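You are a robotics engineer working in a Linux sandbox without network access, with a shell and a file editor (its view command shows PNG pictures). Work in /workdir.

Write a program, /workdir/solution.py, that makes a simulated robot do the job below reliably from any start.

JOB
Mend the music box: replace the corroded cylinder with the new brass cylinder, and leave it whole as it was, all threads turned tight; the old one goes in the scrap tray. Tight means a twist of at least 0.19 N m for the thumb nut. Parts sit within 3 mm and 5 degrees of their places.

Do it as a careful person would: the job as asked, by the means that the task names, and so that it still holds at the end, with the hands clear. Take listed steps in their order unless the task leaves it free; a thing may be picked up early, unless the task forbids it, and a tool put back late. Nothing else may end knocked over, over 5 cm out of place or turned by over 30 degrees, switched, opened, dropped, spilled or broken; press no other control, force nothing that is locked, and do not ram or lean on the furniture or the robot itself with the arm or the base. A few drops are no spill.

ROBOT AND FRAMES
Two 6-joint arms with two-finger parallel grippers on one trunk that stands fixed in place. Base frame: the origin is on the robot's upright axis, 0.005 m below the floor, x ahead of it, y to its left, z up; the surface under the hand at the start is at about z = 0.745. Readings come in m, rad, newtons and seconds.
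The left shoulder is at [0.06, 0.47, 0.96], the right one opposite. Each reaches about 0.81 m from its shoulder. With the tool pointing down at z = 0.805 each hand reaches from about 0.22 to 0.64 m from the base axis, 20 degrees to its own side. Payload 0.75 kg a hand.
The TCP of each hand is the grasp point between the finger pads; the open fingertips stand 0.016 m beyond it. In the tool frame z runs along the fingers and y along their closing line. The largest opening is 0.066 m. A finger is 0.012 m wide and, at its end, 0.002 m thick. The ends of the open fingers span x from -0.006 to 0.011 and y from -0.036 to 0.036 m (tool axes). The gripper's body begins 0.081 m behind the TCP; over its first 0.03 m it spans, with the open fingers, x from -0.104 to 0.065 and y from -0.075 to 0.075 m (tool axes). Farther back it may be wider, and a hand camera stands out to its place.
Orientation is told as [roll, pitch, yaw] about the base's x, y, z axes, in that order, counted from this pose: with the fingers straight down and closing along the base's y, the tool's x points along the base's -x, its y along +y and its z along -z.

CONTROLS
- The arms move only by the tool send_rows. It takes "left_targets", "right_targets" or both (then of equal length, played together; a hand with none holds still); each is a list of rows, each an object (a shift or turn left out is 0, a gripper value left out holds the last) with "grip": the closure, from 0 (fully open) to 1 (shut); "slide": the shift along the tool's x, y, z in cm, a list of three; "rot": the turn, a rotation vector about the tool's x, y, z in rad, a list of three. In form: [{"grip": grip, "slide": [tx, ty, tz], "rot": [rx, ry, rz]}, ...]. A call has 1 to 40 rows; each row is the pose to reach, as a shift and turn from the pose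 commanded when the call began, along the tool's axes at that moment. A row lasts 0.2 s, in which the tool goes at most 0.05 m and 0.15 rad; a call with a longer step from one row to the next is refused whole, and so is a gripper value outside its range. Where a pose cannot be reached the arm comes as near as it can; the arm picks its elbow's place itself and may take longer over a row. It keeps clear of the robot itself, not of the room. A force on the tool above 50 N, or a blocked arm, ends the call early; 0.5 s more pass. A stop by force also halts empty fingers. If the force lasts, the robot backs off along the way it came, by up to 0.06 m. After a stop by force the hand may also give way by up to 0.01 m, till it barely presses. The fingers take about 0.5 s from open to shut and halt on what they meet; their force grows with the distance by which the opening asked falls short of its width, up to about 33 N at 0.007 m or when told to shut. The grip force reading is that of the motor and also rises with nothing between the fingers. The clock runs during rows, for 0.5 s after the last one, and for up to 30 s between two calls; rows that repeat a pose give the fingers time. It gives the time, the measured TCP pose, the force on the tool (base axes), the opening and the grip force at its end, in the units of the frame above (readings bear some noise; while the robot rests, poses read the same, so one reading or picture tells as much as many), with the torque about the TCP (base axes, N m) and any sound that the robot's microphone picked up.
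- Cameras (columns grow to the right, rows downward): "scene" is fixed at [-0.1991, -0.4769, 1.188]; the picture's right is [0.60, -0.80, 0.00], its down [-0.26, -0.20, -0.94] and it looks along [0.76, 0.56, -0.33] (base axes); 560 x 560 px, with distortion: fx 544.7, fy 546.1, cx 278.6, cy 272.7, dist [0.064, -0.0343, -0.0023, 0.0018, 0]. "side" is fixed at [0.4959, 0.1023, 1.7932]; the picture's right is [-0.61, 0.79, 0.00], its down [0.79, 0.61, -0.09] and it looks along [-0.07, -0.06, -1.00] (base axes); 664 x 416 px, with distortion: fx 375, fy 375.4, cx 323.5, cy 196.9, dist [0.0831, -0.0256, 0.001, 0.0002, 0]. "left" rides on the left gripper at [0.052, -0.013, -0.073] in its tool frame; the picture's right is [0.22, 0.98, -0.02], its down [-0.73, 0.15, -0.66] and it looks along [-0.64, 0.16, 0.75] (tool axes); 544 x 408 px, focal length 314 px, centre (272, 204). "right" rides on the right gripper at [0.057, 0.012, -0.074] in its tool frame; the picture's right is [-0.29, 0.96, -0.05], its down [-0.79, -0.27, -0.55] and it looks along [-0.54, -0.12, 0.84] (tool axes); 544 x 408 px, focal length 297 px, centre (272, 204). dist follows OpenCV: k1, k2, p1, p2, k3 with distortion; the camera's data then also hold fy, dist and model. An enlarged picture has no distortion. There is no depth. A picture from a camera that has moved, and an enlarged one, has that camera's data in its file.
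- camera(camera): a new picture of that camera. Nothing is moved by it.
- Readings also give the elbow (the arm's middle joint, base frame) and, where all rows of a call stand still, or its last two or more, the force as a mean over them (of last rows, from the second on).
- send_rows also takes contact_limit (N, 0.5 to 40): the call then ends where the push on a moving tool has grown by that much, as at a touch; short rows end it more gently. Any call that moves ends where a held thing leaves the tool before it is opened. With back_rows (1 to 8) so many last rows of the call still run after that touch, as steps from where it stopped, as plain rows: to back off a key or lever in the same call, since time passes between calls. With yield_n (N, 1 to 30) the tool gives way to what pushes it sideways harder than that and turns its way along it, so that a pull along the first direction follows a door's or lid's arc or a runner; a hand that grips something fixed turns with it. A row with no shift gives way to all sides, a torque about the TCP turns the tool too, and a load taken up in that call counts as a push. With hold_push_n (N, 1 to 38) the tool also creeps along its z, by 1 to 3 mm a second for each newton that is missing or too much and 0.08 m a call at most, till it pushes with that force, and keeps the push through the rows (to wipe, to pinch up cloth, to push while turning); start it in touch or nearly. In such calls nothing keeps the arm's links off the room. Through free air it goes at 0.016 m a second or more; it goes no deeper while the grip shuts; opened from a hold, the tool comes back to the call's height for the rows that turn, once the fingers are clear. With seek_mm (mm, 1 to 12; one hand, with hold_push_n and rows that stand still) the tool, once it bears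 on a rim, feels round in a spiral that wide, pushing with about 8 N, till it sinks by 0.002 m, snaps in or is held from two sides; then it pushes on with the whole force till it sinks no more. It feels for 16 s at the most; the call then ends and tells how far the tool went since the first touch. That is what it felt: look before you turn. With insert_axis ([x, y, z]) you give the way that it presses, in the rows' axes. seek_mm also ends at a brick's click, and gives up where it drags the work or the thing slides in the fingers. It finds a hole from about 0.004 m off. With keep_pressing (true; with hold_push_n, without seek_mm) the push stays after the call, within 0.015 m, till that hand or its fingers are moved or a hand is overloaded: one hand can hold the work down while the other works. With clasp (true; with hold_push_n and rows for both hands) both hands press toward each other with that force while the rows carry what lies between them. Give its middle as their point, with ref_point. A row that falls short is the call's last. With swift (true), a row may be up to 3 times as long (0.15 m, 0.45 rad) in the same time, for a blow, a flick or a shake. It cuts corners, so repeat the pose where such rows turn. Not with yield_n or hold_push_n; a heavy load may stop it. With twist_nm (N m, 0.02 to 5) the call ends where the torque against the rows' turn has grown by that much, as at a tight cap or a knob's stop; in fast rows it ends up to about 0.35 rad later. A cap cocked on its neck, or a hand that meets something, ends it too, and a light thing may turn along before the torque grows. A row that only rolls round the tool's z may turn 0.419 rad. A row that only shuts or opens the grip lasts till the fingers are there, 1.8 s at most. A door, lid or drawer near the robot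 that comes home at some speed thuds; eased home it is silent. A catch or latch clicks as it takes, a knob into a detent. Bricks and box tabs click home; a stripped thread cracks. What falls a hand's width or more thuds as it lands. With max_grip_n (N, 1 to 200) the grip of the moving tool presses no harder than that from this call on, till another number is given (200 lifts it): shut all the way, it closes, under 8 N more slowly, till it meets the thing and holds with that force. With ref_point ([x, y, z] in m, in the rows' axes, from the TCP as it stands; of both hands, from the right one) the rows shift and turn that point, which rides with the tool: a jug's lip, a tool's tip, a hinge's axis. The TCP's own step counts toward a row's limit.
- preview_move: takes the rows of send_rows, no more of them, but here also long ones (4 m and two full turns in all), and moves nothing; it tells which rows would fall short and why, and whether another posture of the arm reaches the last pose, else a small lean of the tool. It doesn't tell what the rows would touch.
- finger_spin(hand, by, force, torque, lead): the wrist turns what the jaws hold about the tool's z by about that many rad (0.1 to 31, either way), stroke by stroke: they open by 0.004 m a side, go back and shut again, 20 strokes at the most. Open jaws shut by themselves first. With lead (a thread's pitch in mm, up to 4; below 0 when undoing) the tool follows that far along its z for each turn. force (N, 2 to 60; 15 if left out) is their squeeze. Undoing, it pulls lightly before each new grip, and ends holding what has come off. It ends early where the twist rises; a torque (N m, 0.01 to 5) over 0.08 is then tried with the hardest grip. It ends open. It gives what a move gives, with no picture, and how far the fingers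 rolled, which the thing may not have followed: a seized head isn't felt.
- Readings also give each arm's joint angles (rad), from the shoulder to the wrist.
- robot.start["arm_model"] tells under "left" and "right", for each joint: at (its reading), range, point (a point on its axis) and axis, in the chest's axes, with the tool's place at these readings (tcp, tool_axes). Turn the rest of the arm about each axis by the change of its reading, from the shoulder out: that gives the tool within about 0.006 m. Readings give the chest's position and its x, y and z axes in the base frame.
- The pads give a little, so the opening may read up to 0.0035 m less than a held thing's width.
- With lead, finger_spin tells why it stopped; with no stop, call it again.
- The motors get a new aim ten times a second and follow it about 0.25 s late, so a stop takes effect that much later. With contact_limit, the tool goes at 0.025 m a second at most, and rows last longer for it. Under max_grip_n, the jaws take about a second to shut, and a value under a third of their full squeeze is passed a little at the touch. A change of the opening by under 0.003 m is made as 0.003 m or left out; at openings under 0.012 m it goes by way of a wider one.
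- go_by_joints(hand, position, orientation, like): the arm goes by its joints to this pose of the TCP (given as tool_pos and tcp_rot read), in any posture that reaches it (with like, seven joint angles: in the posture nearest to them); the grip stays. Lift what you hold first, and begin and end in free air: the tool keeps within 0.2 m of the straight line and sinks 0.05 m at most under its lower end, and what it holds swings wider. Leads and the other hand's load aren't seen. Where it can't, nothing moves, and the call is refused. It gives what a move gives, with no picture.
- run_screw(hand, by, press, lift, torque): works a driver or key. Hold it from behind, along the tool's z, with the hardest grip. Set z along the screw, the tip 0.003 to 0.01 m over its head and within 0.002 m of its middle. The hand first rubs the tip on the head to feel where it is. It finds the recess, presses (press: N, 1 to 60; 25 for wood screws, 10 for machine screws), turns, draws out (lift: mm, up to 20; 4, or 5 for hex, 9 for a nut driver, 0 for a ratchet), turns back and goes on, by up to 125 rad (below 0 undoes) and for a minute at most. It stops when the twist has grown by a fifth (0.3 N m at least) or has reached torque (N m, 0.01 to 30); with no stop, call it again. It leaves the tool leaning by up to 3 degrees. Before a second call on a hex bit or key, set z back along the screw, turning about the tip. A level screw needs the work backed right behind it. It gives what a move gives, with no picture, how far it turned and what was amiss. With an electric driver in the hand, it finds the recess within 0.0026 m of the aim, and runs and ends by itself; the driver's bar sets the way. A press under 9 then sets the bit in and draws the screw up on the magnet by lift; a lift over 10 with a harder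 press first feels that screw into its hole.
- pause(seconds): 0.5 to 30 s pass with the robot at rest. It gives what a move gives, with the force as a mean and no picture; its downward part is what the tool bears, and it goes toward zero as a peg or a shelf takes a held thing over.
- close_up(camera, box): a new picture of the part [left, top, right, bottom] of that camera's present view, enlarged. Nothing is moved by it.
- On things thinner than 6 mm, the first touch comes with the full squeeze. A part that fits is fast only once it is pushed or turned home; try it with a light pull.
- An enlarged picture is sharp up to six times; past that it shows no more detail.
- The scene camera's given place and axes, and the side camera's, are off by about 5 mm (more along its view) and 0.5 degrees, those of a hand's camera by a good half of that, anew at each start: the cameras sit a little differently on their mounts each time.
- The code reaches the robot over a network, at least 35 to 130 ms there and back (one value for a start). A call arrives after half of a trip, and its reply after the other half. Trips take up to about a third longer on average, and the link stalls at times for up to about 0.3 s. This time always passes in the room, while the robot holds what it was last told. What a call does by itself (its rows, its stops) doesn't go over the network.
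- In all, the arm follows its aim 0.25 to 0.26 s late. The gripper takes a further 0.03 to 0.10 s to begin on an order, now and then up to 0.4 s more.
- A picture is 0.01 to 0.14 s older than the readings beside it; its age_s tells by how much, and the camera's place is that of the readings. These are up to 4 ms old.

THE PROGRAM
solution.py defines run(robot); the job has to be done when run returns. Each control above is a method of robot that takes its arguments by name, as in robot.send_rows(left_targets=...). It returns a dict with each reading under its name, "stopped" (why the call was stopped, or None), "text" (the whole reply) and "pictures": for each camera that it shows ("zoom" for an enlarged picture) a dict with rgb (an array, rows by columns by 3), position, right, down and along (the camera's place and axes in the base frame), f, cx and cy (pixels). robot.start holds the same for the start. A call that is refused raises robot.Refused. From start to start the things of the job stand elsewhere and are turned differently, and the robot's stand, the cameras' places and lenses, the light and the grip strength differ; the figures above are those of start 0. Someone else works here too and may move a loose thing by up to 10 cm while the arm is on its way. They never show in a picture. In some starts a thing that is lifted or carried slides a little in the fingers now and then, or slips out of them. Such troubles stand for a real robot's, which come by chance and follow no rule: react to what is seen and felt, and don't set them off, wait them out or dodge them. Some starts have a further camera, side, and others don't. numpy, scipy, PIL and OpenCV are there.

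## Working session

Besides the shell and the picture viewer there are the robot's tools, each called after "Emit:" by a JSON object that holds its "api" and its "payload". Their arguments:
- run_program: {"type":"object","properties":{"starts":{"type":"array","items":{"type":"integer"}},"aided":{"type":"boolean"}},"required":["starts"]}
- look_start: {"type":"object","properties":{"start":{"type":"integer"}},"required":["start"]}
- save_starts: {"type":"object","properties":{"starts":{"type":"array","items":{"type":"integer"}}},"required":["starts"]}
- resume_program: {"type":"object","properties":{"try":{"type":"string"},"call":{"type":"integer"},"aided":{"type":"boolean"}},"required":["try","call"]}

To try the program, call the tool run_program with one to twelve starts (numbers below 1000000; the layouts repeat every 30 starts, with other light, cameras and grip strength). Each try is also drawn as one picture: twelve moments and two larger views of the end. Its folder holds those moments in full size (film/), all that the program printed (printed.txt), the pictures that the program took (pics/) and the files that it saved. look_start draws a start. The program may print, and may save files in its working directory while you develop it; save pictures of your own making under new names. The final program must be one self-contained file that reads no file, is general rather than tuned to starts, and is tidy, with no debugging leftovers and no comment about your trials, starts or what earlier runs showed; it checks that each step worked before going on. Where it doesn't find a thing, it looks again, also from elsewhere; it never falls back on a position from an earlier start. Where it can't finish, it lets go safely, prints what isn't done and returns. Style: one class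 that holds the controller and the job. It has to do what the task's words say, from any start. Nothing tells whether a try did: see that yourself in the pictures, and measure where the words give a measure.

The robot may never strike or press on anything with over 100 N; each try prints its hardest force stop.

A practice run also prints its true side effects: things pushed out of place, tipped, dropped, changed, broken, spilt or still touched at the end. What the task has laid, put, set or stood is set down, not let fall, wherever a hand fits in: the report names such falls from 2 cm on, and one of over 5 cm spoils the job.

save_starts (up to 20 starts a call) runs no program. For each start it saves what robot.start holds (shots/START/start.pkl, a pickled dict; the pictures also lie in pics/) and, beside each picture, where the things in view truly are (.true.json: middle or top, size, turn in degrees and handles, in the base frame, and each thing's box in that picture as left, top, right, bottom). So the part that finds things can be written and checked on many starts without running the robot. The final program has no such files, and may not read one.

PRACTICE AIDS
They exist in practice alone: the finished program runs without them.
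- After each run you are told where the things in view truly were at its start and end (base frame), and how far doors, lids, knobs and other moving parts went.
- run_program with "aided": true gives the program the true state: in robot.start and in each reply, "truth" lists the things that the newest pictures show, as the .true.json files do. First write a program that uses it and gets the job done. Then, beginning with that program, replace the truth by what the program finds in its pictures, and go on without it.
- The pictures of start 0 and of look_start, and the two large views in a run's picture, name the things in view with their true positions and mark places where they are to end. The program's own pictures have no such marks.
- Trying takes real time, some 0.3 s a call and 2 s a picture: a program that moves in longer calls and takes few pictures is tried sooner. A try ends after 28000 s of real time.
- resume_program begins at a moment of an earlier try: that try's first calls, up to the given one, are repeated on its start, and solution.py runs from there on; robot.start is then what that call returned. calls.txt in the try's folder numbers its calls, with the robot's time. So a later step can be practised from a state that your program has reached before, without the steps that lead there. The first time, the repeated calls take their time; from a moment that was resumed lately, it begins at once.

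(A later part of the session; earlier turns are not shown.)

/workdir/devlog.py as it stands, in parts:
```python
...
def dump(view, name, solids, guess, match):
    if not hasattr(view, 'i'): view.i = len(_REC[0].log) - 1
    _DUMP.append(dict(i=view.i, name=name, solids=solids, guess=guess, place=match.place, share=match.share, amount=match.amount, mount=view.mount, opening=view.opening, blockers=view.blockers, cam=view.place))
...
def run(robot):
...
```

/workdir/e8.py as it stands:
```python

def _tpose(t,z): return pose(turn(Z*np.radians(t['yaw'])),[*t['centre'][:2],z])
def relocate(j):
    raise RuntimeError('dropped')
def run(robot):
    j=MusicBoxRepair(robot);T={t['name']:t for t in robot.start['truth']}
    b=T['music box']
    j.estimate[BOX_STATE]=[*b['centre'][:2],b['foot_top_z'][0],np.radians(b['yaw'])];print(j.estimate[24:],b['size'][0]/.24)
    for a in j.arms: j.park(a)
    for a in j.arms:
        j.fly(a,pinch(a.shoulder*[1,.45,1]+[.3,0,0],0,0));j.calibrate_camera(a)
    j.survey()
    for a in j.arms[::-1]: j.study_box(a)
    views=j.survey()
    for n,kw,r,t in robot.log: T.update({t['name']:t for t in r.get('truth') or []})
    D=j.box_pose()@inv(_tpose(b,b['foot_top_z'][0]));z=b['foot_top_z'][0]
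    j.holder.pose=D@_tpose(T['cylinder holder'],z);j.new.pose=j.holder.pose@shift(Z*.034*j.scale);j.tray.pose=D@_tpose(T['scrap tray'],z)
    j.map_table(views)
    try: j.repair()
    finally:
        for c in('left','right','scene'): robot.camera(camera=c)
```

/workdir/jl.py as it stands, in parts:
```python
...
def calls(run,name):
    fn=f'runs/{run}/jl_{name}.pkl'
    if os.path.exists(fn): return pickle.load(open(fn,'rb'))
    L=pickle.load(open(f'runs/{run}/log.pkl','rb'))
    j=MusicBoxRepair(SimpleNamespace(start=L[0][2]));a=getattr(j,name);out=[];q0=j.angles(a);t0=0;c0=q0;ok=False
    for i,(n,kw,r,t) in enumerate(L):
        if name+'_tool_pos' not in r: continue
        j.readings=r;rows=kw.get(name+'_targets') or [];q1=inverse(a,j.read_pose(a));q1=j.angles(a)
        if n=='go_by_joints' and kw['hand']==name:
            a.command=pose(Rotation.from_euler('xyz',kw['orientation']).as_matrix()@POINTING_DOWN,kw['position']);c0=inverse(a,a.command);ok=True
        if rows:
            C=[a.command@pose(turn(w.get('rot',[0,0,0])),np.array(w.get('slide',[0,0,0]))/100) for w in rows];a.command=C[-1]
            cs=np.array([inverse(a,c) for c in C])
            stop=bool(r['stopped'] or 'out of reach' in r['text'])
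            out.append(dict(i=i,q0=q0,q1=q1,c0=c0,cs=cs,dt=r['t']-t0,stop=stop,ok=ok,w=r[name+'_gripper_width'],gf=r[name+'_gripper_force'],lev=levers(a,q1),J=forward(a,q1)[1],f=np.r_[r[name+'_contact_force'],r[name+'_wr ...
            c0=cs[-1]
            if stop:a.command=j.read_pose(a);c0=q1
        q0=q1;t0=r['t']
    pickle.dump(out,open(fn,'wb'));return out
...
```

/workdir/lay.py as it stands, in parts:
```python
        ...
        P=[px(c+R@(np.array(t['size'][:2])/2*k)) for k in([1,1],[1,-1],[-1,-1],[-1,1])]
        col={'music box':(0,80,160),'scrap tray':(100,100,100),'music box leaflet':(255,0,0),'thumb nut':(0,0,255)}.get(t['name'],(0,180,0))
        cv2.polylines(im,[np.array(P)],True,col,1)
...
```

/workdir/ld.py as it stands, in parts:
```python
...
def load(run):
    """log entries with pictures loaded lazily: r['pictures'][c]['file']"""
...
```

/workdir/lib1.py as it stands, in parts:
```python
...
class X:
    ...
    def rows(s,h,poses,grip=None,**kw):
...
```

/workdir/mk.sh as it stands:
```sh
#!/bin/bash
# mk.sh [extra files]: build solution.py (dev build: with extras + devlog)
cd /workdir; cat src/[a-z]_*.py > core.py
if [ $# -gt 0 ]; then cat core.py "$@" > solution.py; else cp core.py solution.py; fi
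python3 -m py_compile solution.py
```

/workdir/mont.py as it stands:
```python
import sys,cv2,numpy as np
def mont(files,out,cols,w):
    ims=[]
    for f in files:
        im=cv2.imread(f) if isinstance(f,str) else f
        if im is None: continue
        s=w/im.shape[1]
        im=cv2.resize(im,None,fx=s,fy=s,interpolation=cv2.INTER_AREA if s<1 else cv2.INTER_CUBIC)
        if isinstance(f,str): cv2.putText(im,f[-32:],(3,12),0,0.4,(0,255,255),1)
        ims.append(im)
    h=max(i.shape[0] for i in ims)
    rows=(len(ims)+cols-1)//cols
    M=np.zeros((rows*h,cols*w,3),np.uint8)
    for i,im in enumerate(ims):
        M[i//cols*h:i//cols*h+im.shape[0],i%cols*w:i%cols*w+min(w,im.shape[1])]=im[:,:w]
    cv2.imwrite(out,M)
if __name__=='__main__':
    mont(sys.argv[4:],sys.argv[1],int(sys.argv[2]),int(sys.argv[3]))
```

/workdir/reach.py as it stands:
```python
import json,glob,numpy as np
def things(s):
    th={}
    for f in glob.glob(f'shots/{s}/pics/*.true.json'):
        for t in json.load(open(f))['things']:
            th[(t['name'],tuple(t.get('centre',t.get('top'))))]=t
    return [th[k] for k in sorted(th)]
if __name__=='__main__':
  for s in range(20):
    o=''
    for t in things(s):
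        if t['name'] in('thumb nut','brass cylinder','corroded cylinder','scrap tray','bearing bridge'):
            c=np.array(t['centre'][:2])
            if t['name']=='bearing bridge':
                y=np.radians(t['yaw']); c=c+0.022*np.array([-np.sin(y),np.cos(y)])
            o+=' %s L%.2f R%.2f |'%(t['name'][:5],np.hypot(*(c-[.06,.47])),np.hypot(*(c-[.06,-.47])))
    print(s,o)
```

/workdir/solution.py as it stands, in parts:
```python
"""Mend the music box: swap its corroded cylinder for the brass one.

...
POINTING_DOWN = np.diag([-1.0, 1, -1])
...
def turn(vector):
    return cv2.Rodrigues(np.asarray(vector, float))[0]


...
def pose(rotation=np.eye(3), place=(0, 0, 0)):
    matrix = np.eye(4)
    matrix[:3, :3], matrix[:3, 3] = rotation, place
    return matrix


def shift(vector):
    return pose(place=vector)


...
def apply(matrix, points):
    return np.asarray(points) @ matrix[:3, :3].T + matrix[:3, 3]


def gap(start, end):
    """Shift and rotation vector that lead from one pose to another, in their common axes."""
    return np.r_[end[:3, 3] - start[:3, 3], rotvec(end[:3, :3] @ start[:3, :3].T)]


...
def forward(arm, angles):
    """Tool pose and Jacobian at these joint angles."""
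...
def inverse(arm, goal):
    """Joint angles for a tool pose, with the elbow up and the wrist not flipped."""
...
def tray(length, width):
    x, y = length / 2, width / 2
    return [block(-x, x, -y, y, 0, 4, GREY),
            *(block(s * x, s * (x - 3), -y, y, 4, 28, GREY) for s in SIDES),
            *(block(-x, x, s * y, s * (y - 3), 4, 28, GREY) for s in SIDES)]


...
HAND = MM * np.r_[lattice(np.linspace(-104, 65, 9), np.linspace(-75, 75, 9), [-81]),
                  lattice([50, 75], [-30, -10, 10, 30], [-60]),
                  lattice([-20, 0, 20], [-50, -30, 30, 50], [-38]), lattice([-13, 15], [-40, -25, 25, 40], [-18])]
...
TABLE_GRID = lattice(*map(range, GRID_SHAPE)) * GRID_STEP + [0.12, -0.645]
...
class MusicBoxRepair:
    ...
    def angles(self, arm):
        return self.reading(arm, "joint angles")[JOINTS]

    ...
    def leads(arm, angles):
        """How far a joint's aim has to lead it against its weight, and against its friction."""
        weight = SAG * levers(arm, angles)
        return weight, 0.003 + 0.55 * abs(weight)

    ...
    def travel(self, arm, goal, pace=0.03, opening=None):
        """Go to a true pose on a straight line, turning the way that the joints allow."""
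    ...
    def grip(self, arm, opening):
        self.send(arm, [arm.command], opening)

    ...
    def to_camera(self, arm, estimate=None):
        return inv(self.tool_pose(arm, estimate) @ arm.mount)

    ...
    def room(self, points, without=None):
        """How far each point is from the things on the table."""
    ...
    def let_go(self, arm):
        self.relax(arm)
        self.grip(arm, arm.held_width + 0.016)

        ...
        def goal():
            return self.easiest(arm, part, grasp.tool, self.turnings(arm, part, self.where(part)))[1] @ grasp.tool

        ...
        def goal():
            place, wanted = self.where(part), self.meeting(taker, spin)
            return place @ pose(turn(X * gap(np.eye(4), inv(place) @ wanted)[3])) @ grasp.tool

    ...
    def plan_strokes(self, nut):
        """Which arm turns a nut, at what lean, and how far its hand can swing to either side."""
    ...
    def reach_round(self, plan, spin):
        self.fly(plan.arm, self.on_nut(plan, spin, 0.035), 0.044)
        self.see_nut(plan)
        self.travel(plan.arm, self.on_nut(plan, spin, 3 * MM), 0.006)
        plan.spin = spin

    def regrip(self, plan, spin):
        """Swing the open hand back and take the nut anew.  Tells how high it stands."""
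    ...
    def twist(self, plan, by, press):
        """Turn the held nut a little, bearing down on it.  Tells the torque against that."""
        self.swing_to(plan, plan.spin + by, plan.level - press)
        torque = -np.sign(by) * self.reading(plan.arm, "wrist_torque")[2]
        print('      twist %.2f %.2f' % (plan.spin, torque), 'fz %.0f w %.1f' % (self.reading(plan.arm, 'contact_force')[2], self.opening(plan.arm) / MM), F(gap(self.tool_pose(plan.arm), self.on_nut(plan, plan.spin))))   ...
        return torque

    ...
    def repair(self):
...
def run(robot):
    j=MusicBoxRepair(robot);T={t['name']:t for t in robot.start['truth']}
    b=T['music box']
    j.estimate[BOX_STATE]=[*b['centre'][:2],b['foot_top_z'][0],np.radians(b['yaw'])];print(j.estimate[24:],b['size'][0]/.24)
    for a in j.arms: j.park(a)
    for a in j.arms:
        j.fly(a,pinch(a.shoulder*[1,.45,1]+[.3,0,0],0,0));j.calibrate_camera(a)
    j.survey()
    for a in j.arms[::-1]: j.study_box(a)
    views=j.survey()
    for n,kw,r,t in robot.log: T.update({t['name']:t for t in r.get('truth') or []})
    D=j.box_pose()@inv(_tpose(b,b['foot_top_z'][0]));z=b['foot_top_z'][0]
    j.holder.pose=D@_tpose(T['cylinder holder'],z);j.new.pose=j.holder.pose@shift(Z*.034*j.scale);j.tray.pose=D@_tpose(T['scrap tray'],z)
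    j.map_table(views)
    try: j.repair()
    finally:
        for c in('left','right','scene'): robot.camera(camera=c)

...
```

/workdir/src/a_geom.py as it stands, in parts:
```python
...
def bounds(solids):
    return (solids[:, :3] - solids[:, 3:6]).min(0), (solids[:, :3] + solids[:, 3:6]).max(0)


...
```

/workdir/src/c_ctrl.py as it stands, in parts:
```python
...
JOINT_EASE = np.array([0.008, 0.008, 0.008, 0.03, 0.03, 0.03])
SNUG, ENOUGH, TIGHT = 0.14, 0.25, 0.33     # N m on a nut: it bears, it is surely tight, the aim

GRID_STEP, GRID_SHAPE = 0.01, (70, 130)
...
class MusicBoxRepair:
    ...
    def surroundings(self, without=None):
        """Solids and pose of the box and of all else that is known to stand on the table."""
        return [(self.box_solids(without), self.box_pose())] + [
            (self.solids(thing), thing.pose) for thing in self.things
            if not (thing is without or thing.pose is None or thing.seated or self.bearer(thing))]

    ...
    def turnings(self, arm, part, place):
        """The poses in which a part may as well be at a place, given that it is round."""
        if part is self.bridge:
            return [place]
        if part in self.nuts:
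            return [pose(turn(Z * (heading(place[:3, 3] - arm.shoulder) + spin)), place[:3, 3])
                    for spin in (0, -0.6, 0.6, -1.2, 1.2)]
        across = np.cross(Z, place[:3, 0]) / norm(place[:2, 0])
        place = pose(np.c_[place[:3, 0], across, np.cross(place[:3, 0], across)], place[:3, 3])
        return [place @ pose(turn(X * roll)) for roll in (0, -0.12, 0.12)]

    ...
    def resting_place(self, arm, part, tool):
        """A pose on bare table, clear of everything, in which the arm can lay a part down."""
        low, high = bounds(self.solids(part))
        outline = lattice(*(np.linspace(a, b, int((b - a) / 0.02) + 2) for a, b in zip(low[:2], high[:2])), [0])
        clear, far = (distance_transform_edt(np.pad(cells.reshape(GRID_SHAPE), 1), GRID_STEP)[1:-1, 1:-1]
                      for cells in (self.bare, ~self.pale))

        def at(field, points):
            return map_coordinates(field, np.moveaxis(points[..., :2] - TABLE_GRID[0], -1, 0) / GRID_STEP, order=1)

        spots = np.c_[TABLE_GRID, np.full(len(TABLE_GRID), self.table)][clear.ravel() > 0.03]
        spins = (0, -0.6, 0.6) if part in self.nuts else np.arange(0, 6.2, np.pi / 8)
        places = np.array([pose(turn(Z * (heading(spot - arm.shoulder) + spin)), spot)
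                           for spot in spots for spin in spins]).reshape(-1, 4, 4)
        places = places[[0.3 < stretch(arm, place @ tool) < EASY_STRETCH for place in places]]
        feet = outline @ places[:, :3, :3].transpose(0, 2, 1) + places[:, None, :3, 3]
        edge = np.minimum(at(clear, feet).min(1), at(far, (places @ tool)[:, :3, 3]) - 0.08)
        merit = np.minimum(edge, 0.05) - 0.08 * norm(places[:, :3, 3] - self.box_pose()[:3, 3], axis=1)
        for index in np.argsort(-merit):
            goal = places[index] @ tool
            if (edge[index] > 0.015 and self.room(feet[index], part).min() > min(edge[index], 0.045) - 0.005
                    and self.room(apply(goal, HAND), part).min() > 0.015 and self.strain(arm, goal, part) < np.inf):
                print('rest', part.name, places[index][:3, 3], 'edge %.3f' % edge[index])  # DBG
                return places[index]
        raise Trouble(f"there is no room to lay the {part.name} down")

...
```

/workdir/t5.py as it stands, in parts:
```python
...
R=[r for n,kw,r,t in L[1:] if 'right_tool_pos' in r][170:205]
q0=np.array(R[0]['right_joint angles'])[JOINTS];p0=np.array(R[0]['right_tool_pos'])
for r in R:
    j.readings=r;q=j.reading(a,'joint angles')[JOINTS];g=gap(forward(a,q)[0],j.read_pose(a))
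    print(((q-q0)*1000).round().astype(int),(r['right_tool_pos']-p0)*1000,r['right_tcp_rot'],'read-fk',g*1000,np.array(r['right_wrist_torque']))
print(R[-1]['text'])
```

```bash
cd /workdir && export OMP_NUM_THREADS=1 OPENBLAS_NUM_THREADS=1; cat > mock.py <<'E'
"""planning-only dry run: perfect vision, dead-band joints; checks limits and hand clearance"""
import sys,pickle,io,contextlib,traceback,time
import solution as S
from solution import *
from reach import things
class Bot:
    Refused=RuntimeError
    def __init__(s,start): s.start=start;s.r=dict(start);s.log=[];s.warn=set()
    def bind(s,j): s.j=j;s.cmd={a.name:a.command for a in j.arms};s.q={a.name:j.angles(a) for a in j.arms}
    def aim(s,a,c):
        q=inverse(a,c);w,f=s.j.leads(a,q);s.cmd[a.name]=c
        where=[x.name for x in traceback.extract_stack() if x.filename.endswith('solution.py') and x.name not in('repair','attempt','send','follow','travel')]
        if (q<a.limits[:,0]+.09).any() or (q>a.limits[:,1]-.09).any() or q[4]<.1 or norm(gap(forward(a,q)[0],c))>.002: s.warn.add(f'LIMIT {a.name} {where} {np.flatnonzero((q<a.limits[:,0]+.09)|(q>a.limits[:,1]-.09))}')
        q=s.q[a.name]=np.clip(s.q[a.name],q-w-f,q-w+f);P=forward(a,q)[0]
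        if P[2,3]<s.j.table+.2 and s.j.room(apply(P,HAND),a.load).min()<.002: s.warn.add(f'HIT {a.name} {where}')
        s.r=dict(s.r,stopped=None,text='',**{a.name+'_tool_pos':P[:3,3],a.name+'_tcp_rot':Rotation.from_matrix(P[:3,:3]@POINTING_DOWN).as_euler('xyz'),a.name+'_joint angles':np.insert(q,2,0)})
    def send_rows(s,**k):
        (n,rows),=k.items();a=getattr(s.j,n[:-8]);c=s.cmd[a.name];s.log.append(0)
        for w in rows[2::3]+rows[-1:]: s.aim(a,c@pose(turn(w['rot']),np.array(w['slide'])/100))
        if 'grip' in w: s.r[a.name+'_gripper_width']=.066*(1-w['grip'])
        return s.r
    def go_by_joints(s,hand,position,orientation,like):
        s.aim(getattr(s.j,hand),pose(Rotation.from_euler('xyz',orientation).as_matrix()@POINTING_DOWN,position));return s.r
class J(MusicBoxRepair):
    def look(s,arm): return SimpleNamespace(arm=arm,place=s.to_camera(arm))
    def see(s,*a,**k): return True
    def see_box(s,*a,**k): return True
    def settle(s,arm,goal,*a): s.travel(arm,goal)
    def lower(s,arm,goal): s.travel(arm,shift(Z*(.012 if goal[2,3]<s.table+.04 else .002))@goal);return True
    def close_on(s,arm,part,width): s.grip(arm,width);arm.held_width=width
    def unscrew(s,nut):
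        p=s.plan_strokes(nut);s.reach_round(p,-p.swing);s.regrip(p,-p.swing);s.twist(p,2*p.swing,0);s.let_go(p.arm);nut.pose=shift(Z*.005)
    screw_down=unscrew
def setup(n):
    bot=Bot(pickle.load(open(f'shots/{n}/start.pkl','rb')));j=J(bot);bot.bind(j);T={t['name']:t for t in things(n)};b=T['music box'];z=b['foot_top_z'][0]
    tp=lambda t:pose(turn(Z*np.radians(t['yaw'])),[*t['centre'][:2],z])
    j.estimate[24:]=[*b['centre'][:2],z,np.radians(b['yaw']),b['size'][0]/.24]
    j.holder.pose=tp(T['cylinder holder']);j.new.pose=j.holder.pose@shift(Z*.034*j.scale);j.tray.pose=tp(T['scrap tray'])
    P=np.c_[TABLE_GRID,np.full(len(TABLE_GRID),z)];room=j.room(P);on=P[room<.001]
    j.pale=np.zeros(len(P),bool)
    if 'music box leaflet' in T: u=apply(inv(tp(T['music box leaflet'])),P);j.pale=(abs(u[:,0])<.22)&(u[:,1]>-.1)
    j.bare=(room>.008)&(P[:,0]>on[:,0].min()-.02)&(P[:,1]>on[:,1].min()-.04)&(room<.2)&~j.pale
    return j,bot
if __name__=='__main__':
  for n in map(int,sys.argv[2:]):
    j,bot=setup(n);buf=io.StringIO();t=time.time();err=''
    try:
        with contextlib.redirect_stdout(buf): j.repair()
    except Exception: err=traceback.format_exc()[-400:]
    print(n,'%.0fs'%(time.time()-t),*bot.warn,err,*['\n  '+l for l in buf.getvalue().split('\n') if l.startswith(tuple(sys.argv[1].split(',')))])
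E
python3 mock.py plan,rest,strokes,Trouble 0 4
```

```text
0 7s  
  strokes left thumb nut left lean 0.20 swing 1.75 
  plan left thumb nut 2.2 [('left', 0, 25, '[0.4 0.0 27.6|0.0 -11.5 0.0]')] None 
  rest left thumb nut [0.4   0.175 0.745] edge 0.047 
  strokes right thumb nut right lean 0.35 swing 1.30 
  plan right thumb nut 3.4 [('right', 0, 25, '[-1.1 0.0 27.6|0.0 -17.2 0.0]')] None 
  rest right thumb nut [ 0.56  -0.255  0.745] edge 0.051 
  plan bridge 7.3 [('left', 0, 9, '[-4.3 40.5 24.1|0.0 -28.6 0.0]')] None 
  rest bridge [0.46  0.425 0.745] edge 0.050 
  plan corroded cylinder 4.1 [('left', -19, 29, '[-25.1 0.0 11.1|-18.0 0.0 179.1]')] None 
  plan brass cylinder 3.8 [('right', 0, 29, '[6.6 0.0 11.1|0.0 11.5 0.0]')] None 
  plan bridge 5.9 [('left', 0, 9, '[-8.0 40.5 22.5|-26.9 0.0 178.0]')] None 
  plan left thumb nut 2.0 [('left', 0, 25, '[0.4 0.0 27.6|0.0 -11.5 0.0]')] None 
  strokes left thumb nut left lean 0.20 swing 1.70 
  plan right thumb nut 3.3 [('right', 0, 25, '[-1.1 0.0 27.6|0.0 -17.2 0.0]')] None 
  strokes right thumb nut right lean 0.30 swing 1.25
4 1s  step(*things)
  File "/workdir/solution.py", line 1232, in lay_aside
    self.set_down(arm, self.resting_place(arm, part, inv(part.pose)))
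                       ~~~~~~~~~~~~~~~~~~^^^^^^^^^^^^^^^^^^^^^^^^^^^
  File "/workdir/solution.py", line 996, in resting_place
    raise Trouble(f"there is no room to lay the {part.name} down")
solution.Trouble: there is no room to lay the left thumb nut down
 
  strokes left thumb nut right lean 0.70 swing 0.75 
  plan left thumb nut 10.5 [('right', 0, 25, '[-5.8 0.0 26.5|0.0 -34.4 0.0]')] None 
  Trouble lay_aside there is no room to lay the left thumb nut down @ 18 
  Trouble lay_aside there is no room to lay the left thumb nut down @ 19 
  Trouble lay_aside there is no room to lay the left thumb nut down @ 19 
  Trouble lay_aside there is no room to lay the left thumb nut down @ 19
```

```bash
cd /workdir && export OMP_NUM_THREADS=1 OPENBLAS_NUM_THREADS=1; cat > mock2.py <<'E'
from mock import *
from mont import mont
def draw(bare,pale,sur,title,k=2):
    im=np.zeros(GRID_SHAPE+(3,),np.uint8);im[bare.reshape(GRID_SHAPE)]=(70,100,130);im[pale.reshape(GRID_SHAPE)]=200
    im=cv2.resize(im[::-1,::-1],None,fx=k,fy=k,interpolation=0)
    for sol,P in sur:
        lo,hi=bounds(sol);c=apply(P,[[lo[0],lo[1],0],[hi[0],lo[1],0],[hi[0],hi[1],0],[lo[0],hi[1],0]])
        u=(np.array(GRID_SHAPE)-.5-(c[:,:2]-TABLE_GRID[0])/GRID_STEP)*k;cv2.polylines(im,[np.int32(u[:,::-1])],True,(0,255,255) if hi[2]-lo[2]<.023 else (0,200,0))
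    cv2.putText(im,str(title),(2,12),0,.45,(0,0,255));return im
if __name__=='__main__':
  ims=[]
  for n in map(int,sys.argv[2:]):
    j,bot=setup(n);buf=io.StringIO();err='';sur=[j.surroundings()];sc=j.scrap
    def scrap(p): sur[0]=j.surroundings();return sc(p)
    j.scrap=scrap
    try:
        with contextlib.redirect_stdout(buf): j.repair()
    except Exception: err=traceback.format_exc().split('\n')[-2]
    P=[l for l in buf.getvalue().split('\n') if l.startswith('plan')]
    print(n,' '.join(l.split('[(')[0].split()[-1]+('H' if not l.endswith('None') else '') for l in P),*bot.warn,err,flush=True)
    ims.append(draw(j.bare,j.pale,sur[0],n))
  mont(ims,sys.argv[1],5,260)
E
python3 mock2.py v/m1.png 0 1 2 3 4 5 6 7 8 9 > v/m1.txt & python3 mock2.py v/m2.png 10 11 12 13 14 15 16 17 18 19 > v/m2.txt; wait; cat v/m1.txt v/m2.txt; python3 -c "
import cv2,numpy as np;cv2.imwrite('v/a.png',np.vstack([cv2.imread('v/m1.png'),cv2.imread('v/m2.png')]))"
```

```text
0 2.2 3.4 7.3 4.1 3.8 5.9 2.0 3.3 
1 2.1 1.8 0.6 12.1H 1.3 0.9 2.0 1.9 
2 2.5 1.8 1.3 3.1 1.5 1.1 3.1 2.0 
3 2.2 2.0 5.3 2.9 2.5 4.2 2.8 2.1 
4 10.5 solution.Trouble: there is no room to lay the left thumb nut down
5 1.9 1.8 0.3 14.3H 1.1 1.4 2.0 1.9 
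6 1.8 4.6 3.4 2.4 5.4 3.0 2.1 3.9 
7 2.1 1.9 4.7 2.4 3.0 4.7 1.9 1.9 
8 2.0 2.0 2.5 4.7 1.4 2.4 2.9 1.9 
9 5.2 1.8 3.6 12.2H 1.5 2.9 4.6 2.0 
10 1.8 2.1 2.4 14.1H 1.2 1.6 2.0 3.1 
11 2.0 3.6 5.4 4.1 3.6 4.3 3.1 3.3 
12 1.7 4.7 1.0 1.7 13.7H 1.9 2.8 4.2 
13 3.0 9.6 10.4 3.5 13.2H 8.3 2.5 8.5 
14 6.2 2.0 4.7 14.8H 1.7 4.2 5.4 2.2 
15 1.9 1.8 0.4 8.3 1.1 0.5 2.2 1.9 
16 2.1 3.2 7.6 3.8 3.5 7.4 2.8 2.8 
17 6.8 2.1 5.7 10.5 1.9 5.0 8.0 2.2 
18 1.7 2.0 0.6 1.2 11.9H 0.4 1.8 1.9 
19 1.7 2.1 0.5 1.3 12.2H 0.4 1.9 2.1 
```

View /workdir/v/a.png

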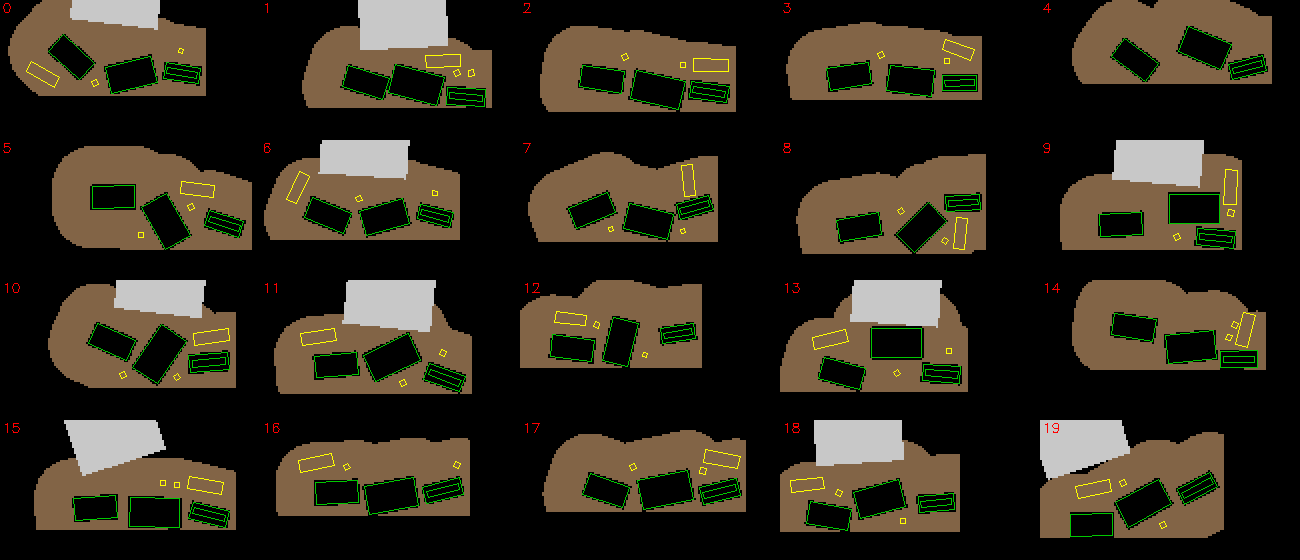

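```bash
cd /workdir && export OMP_NUM_THREADS=1 OPENBLAS_NUM_THREADS=1; sed -i 's/spins = (0, -0.6, 0.6) if part in self.nuts/spins = NUT_SPINS if part in self.nuts/; s/for spin in (0, -0.6, 0.6, -1.2, 1.2)\]/for spin in NUT_SPINS]/; s/^SNUG, ENOUGH/NUT_SPINS = (0, -0.6, 0.6, -1.2, 1.2)\nSNUG, ENOUGH/' src/c_ctrl.py; ./mk.sh e8.py devlog.py; python3 mock2.py v/m1.png 4
```

```text
4 10.5 2.2 8.0 13.5H 3.1 6.6 9.2 2.2 
```

Emit:
{"api": "run_program", "payload": {"starts": [0,1,12,4], "aided": true}}

```text
start 0: the program ran to its end; ended at 1120 s after 646 calls; force stops 0; side effects: the hand isn't clear of mb new; picture: runs/011_start0/film.png
truly, at the start (base frame, m): music box middle [0.441, -0.006, 0.789], turned -76.0 degrees; brass cylinder middle [0.449, -0.261, 0.778], turned -99.0 degrees; bearing bridge middle [0.458, -0.002, 0.824], turned -76.0 degrees; thumb nut middle [0.45, 0.068, 0.828], turned 178.0 degrees; thumb nut middle [0.483, -0.067, 0.828], turned -76.0 degrees; corroded cylinder middle [0.441, -0.006, 0.81], turned -76.0 degrees; scrap top [0.529, 0.292, 0.749], turned -132.0 degrees; scrap tray middle [0.529, 0.292, 0.759], turned -132.0 degrees; cylinder holder middle [0.449, -0.261, 0.764], turned -99.0 degrees; music box leaflet middle [0.794, 0.071, 0.878], turned -97.0 degrees
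truly, at the end (base frame, m): music box middle [0.437, -0.012, 0.789], turned -79.0 degrees; brass cylinder middle [0.437, -0.011, 0.81], turned -79.0 degrees; bearing bridge middle [0.341, 0.253, 0.755], turned 77.0 degrees; thumb nut middle [0.31, -0.044, 0.755], turned 180.0 degrees; thumb nut middle [0.319, -0.113, 0.755], turned -164.0 degrees; corroded cylinder middle [0.53, 0.288, 0.764], turned 47.0 degrees; scrap top [0.529, 0.292, 0.749], turned -132.0 degrees; cylinder holder middle [0.447, -0.261, 0.764], turned -99.0 degrees; scrap tray middle [0.529, 0.292, 0.759], turned -132.0 degrees; music box leaflet middle [0.794, 0.071, 0.878], turned -97.0 degrees
truly, parts that move: lantern crank turns from 0 (shut) to 360 (open) degrees: -0 at the start, -0 to -0 on the way, -0 at the end
~~^^
  File "solution.py", line 1255, in recover
    self.send(arm, [reachable(arm, shift(0.06 * Z) @ arm.command, FULL_STRETCH - 0.01)], rows_each=10)
    ~~~~~~~~~^^^^^^^^^^^^^^^^^^^^^^^^^^^^^^^^^^^^^^^^^^^^^^^^^^^^^^^^^^^^^^^^^^^^^^^^^^^^^^^^^^^^^^^^^
  File "solution.py", line 648, in send
    raise Trouble(self.readings["stopped"] or f"the {arm.name} arm can't reach")
<run_path>.Trouble: stopped in row 6 (right hand): the held thing left the tool; the commanded pose is now the measured one

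Trouble put_in the brass cylinder isn't seen in the hand @ 590
Trouble put_in the brass cylinder isn't seen in the hand @ 616
Trouble put_in the brass cylinder isn't seen in the hand @ 643
real 1049 s, cpu 24 s, calls 647

start 1: the program ran to its end; ended at 1168 s after 584 calls; force stops 0; side effects: mb worn is still touched; picture: runs/011_start1/film.png
truly, at the start (base frame, m): music box middle [0.39, -0.132, 0.777], turned -105.0 degrees; brass cylinder middle [0.33, -0.38, 0.766], turned -94.0 degrees; bearing bridge middle [0.408, -0.137, 0.815], turned -105.0 degrees; thumb nut middle [0.436, -0.068, 0.819], turned 46.0 degrees; thumb nut middle [0.397, -0.211, 0.819], turned -23.0 degrees; corroded cylinder middle [0.39, -0.132, 0.8], turned -105.0 degrees; scrap top [0.402, 0.121, 0.734], turned -107.0 degrees; scrap tray middle [0.402, 0.121, 0.744], turned -107.0 degrees; cylinder holder middle [0.33, -0.38, 0.751], turned -94.0 degrees; music box leaflet middle [0.674, -0.068, 0.863], turned -87.0 degrees
truly, at the end (base frame, m): music box middle [0.385, -0.134, 0.777], turned -106.0 degrees; brass cylinder middle [0.33, -0.38, 0.766], turned -94.0 degrees; bearing bridge middle [0.496, -0.384, 0.741], turned -122.0 degrees; thumb nut middle [0.258, -0.087, 0.741], turned 77.0 degrees; thumb nut middle [0.236, -0.162, 0.741], turned -125.0 degrees; corroded cylinder middle [0.308, 0.52, 1.045], turned 178.0 degrees; scrap top [0.403, 0.12, 0.734], turned -107.0 degrees; cylinder holder middle [0.33, -0.38, 0.751], turned -94.0 degrees
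truly, parts that move: red mailer left inner wall turns from 90 (shut) to 0 (open) degrees: 0 at the start, 0 to 0 on the way, 0 at the end

    ~~~~~~~~~~~~^^^^^^^^^^^^^^^^^^^^^^
  File "solution.py", line 1261, in attempt
    return step(*things)
  File "solution.py", line 1240, in scrap
    self.set_down(arm, self.easiest(arm, part, inv(part.pose), places)[1])
    ~~~~~~~~~~~~~^^^^^^^^^^^^^^^^^^^^^^^^^^^^^^^^^^^^^^^^^^^^^^^^^^^^^^^^^
  File "solution.py", line 1075, in set_down
    raise Trouble(f"the {part.name} doesn't come to rest where it should")
<run_path>.Trouble: the corroded cylinder doesn't come to rest where it should

Trouble lay_aside the right arm can't reach @ 404
Trouble lay_aside the right arm can't reach @ 416
Trouble scrap the corroded cylinder doesn't come to rest where it should @ 530
Trouble scrap the corroded cylinder doesn't come to rest where it should @ 547
Trouble scrap the corroded cylinder doesn't come to rest where it should @ 563
Trouble scrap the corroded cylinder doesn't come to rest where it should @ 579
real 1110 s, cpu 26 s, calls 585

start 12: the program ran to its end; ended at 1920 s after 1227 calls; force stops 0; side effects: none; picture: runs/011_start12/film.png
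truly, at the start (base frame, m): music box middle [0.506, 0.147, 0.773], turned -14.0 degrees; brass cylinder middle [0.547, -0.14, 0.763], turned -81.0 degrees; bearing bridge middle [0.51, 0.163, 0.807], turned -14.0 degrees; thumb nut middle [0.448, 0.187, 0.811], turned -177.0 degrees; thumb nut middle [0.577, 0.155, 0.811], turned -14.0 degrees; corroded cylinder middle [0.506, 0.147, 0.794], turned -14.0 degrees; scrap top [0.473, 0.388, 0.736], turned -97.0 degrees; cylinder holder middle [0.547, -0.14, 0.75], turned -81.0 degrees; scrap tray middle [0.473, 0.388, 0.746], turned -97.0 degrees
truly, at the end (base frame, m): music box middle [0.501, 0.162, 0.773], turned -9.0 degrees; brass cylinder middle [0.502, 0.162, 0.794], turned -9.0 degrees; bearing bridge middle [0.504, 0.179, 0.807], turned -10.0 degrees; thumb nut middle [0.44, 0.198, 0.811], turned -37.0 degrees; thumb nut middle [0.571, 0.177, 0.811], turned -126.0 degrees; corroded cylinder middle [0.475, 0.386, 0.75], turned -97.0 degrees; scrap top [0.473, 0.388, 0.736], turned -97.0 degrees; scrap tray middle [0.473, 0.388, 0.746], turned -97.0 degrees
truly, parts that move: lantern crank turns from 0 (shut) to 360 (open) degrees: -0 at the start, -0 to -0 on the way, -0 at the end; lantern switch turns from 0 (shut) to 24 (open) degrees: -0 at the start, -0 to -0 on the way, -0 at the end
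!  tight left thumb nut drag 0.04 reached 0.36 height -1.1 15
!  tight right thumb nut drag 0.06 reached 0.34 height 0.1 8
real 1878 s, cpu 34 s, calls 1228

start 4: the program ran to its end; ended at 1364 s after 796 calls; force stops 0; side effects: mb new is still touched; picture: runs/011_start4/film.png
truly, at the start (base frame, m): music box middle [0.575, -0.173, 0.784], turned -113.0 degrees; brass cylinder middle [0.478, -0.388, 0.774], turned -76.0 degrees; bearing bridge middle [0.591, -0.18, 0.819], turned -113.0 degrees; thumb nut middle [0.626, -0.12, 0.823], turned -113.0 degrees; thumb nut middle [0.572, -0.247, 0.824], turned -120.0 degrees; corroded cylinder middle [0.575, -0.173, 0.806], turned -113.0 degrees; scrap top [0.515, 0.173, 0.744], turned -126.0 degrees; scrap tray middle [0.515, 0.173, 0.754], turned -126.0 degrees; cylinder holder middle [0.478, -0.388, 0.759], turned -76.0 degrees
truly, at the end (base frame, m): music box middle [0.549, -0.184, 0.784], turned -116.0 degrees; brass cylinder middle [0.326, -0.522, 1.043], turned 0.0 degrees; bearing bridge middle [0.307, -0.131, 0.75], turned 97.0 degrees; thumb nut middle [0.403, -0.192, 0.75], turned 2.0 degrees; thumb nut middle [0.372, -0.263, 0.75], turned 119.0 degrees; corroded cylinder middle [0.513, 0.172, 0.759], turned 54.0 degrees; scrap top [0.515, 0.173, 0.744], turned -126.0 degrees; cylinder holder middle [0.477, -0.388, 0.759], turned -75.0 degrees; lantern crank middle [0.516, -0.788, 0.758], turned to -0.0 degrees (shut 0.0, open 360.0)
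truly, parts that move: lantern crank turns from 0 (shut) to 360 (open) degrees: -0 at the start, -0 to -0 on the way, -0 at the end; lantern switch turns from 0 (shut) to 24 (open) degrees: -0 at the start, -0 to -0 on the way, -0 at the end
ngs)
  File "solution.py", line 1243, in put_in
    self.fit(self.fetch(part, [self.seat_pose(part)]))
    ~~~~~~~~^^^^^^^^^^^^^^^^^^^^^^^^^^^^^^^^^^^^^^^^^^
  File "solution.py", line 1109, in fit
    watch()
    ~~~~~^^
  File "solution.py", line 1098, in watch
    self.check_load(arm, view)
    ~~~~~~~~~~~~~~~^^^^^^^^^^^
  File "solution.py", line 1016, in check_load
    raise Trouble(f"the {arm.load.name} isn't seen in the hand")
<run_path>.Trouble: the brass cylinder isn't seen in the hand

Trouble put_in the brass cylinder isn't seen in the hand @ 713
Trouble put_in the brass cylinder isn't seen in the hand @ 739
Trouble put_in the brass cylinder isn't seen in the hand @ 767
Trouble put_in the brass cylinder isn't seen in the hand @ 791
real 1263 s, cpu 30 s, calls 797
```

```bash
cd /workdir && ls && wc -l src/*.py && cat mk.sh devlog.py e8.py
```

```text
__pycache__
an1.py
an2.py
ba.py
cams.py
core.py
devlog.py
e1.py
e2.py
e3.py
e4.py
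e5.py
e6.py
e7.py
e8.py
f1.py
f2.pkl
f2.py
f3.pkl
f3.py
f4.pkl
f4.py
fb.pkl
fb.py
he.py
he2.py
jl.py
kin.py
lay.py
lay2.py
ld.py
lib0.py
lib1.py
mk.sh
mock.py
mock2.py
mod0.py
mont.py
pics
plot.py
reach.py
rect.py
runs
shots
solution.py
src
start0
t1.py
t10.py
t2.py
t3.py
t4.py
t5.py
t6.py
t7.py
t8.py
t9.py
tbl.py
tc.py
tri.py
v
vis0.py
  221 src/a_geom.py
  268 src/b_vision.py
  791 src/c_ctrl.py
 1280 total
#!/bin/bash
# mk.sh [extra files]: build solution.py (dev build: with extras + devlog)
cd /workdir; cat src/[a-z]_*.py > core.py
if [ $# -gt 0 ]; then cat core.py "$@" > solution.py; else cp core.py solution.py; fi
python3 -m py_compile solution.py

import pickle as _pk, time as _tm, traceback as _tb
class _Rec:
    """development only: records every call"""
    def __init__(s, robot):
        s._r = robot; s.start = robot.start; s.Refused = robot.Refused
        s.log = [('start', {}, s._slim(robot.start), 0)]
    def _slim(s, r):
        d = {k: v for k, v in r.items() if k != 'pictures'}
        d['pictures'] = {c: {k: v for k, v in p.items() if k != 'rgb'} for c, p in r['pictures'].items()}
        return d
    def __getattr__(s, n):
        def f(**kw):
            t = _tm.time()
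            try:
                r = getattr(s._r, n)(**kw)
            except s.Refused as e:
                s.log.append((n, kw, {'refused': str(e), 'pictures': {}}, 0)); print('REFUSED', n, e); raise
            s.log.append((n, kw, s._slim(r), _tm.time() - t))
            if n == 'camera' and r.get('truth'):
                print('   T', ' '.join('%s(%d,%d,%d y%d t%d)' % (t['name'][:5], *np.round(np.array(t['centre']) * 1e3), t['yaw'], t['tilt']) for t in r['truth'] if t['name'][:5] in _WATCH and 'centre' in t and 'leaflet' not in t['name']))
            extra = [l for l in r['text'].split('\n') if l and not l.startswith(('t:', 'left_', 'right_', 'chest', 'left joints', 'right joints'))]
            if extra and n not in ('camera', 'close_up'): print('   TEXT', len(s.log) - 1, extra)
            return r
        return f
_WATCH = ['music', 'thumb', 'beari', 'corro', 'brass']
np.set_printoptions(precision=4, suppress=True, linewidth=200)
def F(e):
    return '[%.1f %.1f %.1f|%.1f %.1f %.1f]' % (*e[:3] * 1e3, *np.degrees(e[3:]))
_DUMP = []
def dump(view, name, solids, guess, match):
    if not hasattr(view, 'i'): view.i = len(_REC[0].log) - 1
    _DUMP.append(dict(i=view.i, name=name, solids=solids, guess=guess, place=match.place, share=match.share, amount=match.amount, mount=view.mount, opening=view.opening, blockers=view.blockers, cam=view.place))
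def dump_map(j, views):
    _DUMP.append(dict(i=-1, name='map', bare=j.bare, pale=j.pale, est=j.estimate.copy(), sur=j.surroundings(), views=[(v.place, v.mount, v.opening) for v in views], mounts=[a.mount for a in j.arms]))
_REC = []
_run = run
def run(robot):
    rec = _Rec(robot); _REC.append(rec); t = _tm.time(); c = _tm.process_time()
    import io, contextlib
    buf = io.StringIO()
    try:
        with contextlib.redirect_stdout(buf):
            _run(rec)
    except Exception:
        buf.write(_tb.format_exc()); print(_tb.format_exc()[-500:])
    finally:
        open('out.txt', 'w').write(buf.getvalue())
        print('\n'.join(l for l in buf.getvalue().split('\n') if l.startswith(('!', 'Not done', 'Trouble')))[-900:])
        _pk.dump(rec.log, open('log.pkl', 'wb')); _pk.dump(_DUMP, open('dump.pkl', 'wb'))
        print('real %.0f s, cpu %.0f s, calls %d' % (_tm.time() - t, _tm.process_time() - c, len(rec.log)))

def _tpose(t,z): return pose(turn(Z*np.radians(t['yaw'])),[*t['centre'][:2],z])
def relocate(j):
    raise RuntimeError('dropped')
def run(robot):
    j=MusicBoxRepair(robot);T={t['name']:t for t in robot.start['truth']}
    b=T['music box']
    j.estimate[BOX_STATE]=[*b['centre'][:2],b['foot_top_z'][0],np.radians(b['yaw'])];print(j.estimate[24:],b['size'][0]/.24)
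    for a in j.arms: j.park(a)
    for a in j.arms:
        j.fly(a,pinch(a.shoulder*[1,.45,1]+[.3,0,0],0,0));j.calibrate_camera(a)
    j.survey()
    for a in j.arms[::-1]: j.study_box(a)
    views=j.survey()
    for n,kw,r,t in robot.log: T.update({t['name']:t for t in r.get('truth') or []})
    D=j.box_pose()@inv(_tpose(b,b['foot_top_z'][0]));z=b['foot_top_z'][0]
    j.holder.pose=D@_tpose(T['cylinder holder'],z);j.new.pose=j.holder.pose@shift(Z*.034*j.scale);j.tray.pose=D@_tpose(T['scrap tray'],z)
    j.map_table(views)
    try: j.repair()
    finally:
        for c in('left','right','scene'): robot.camera(camera=c)
```

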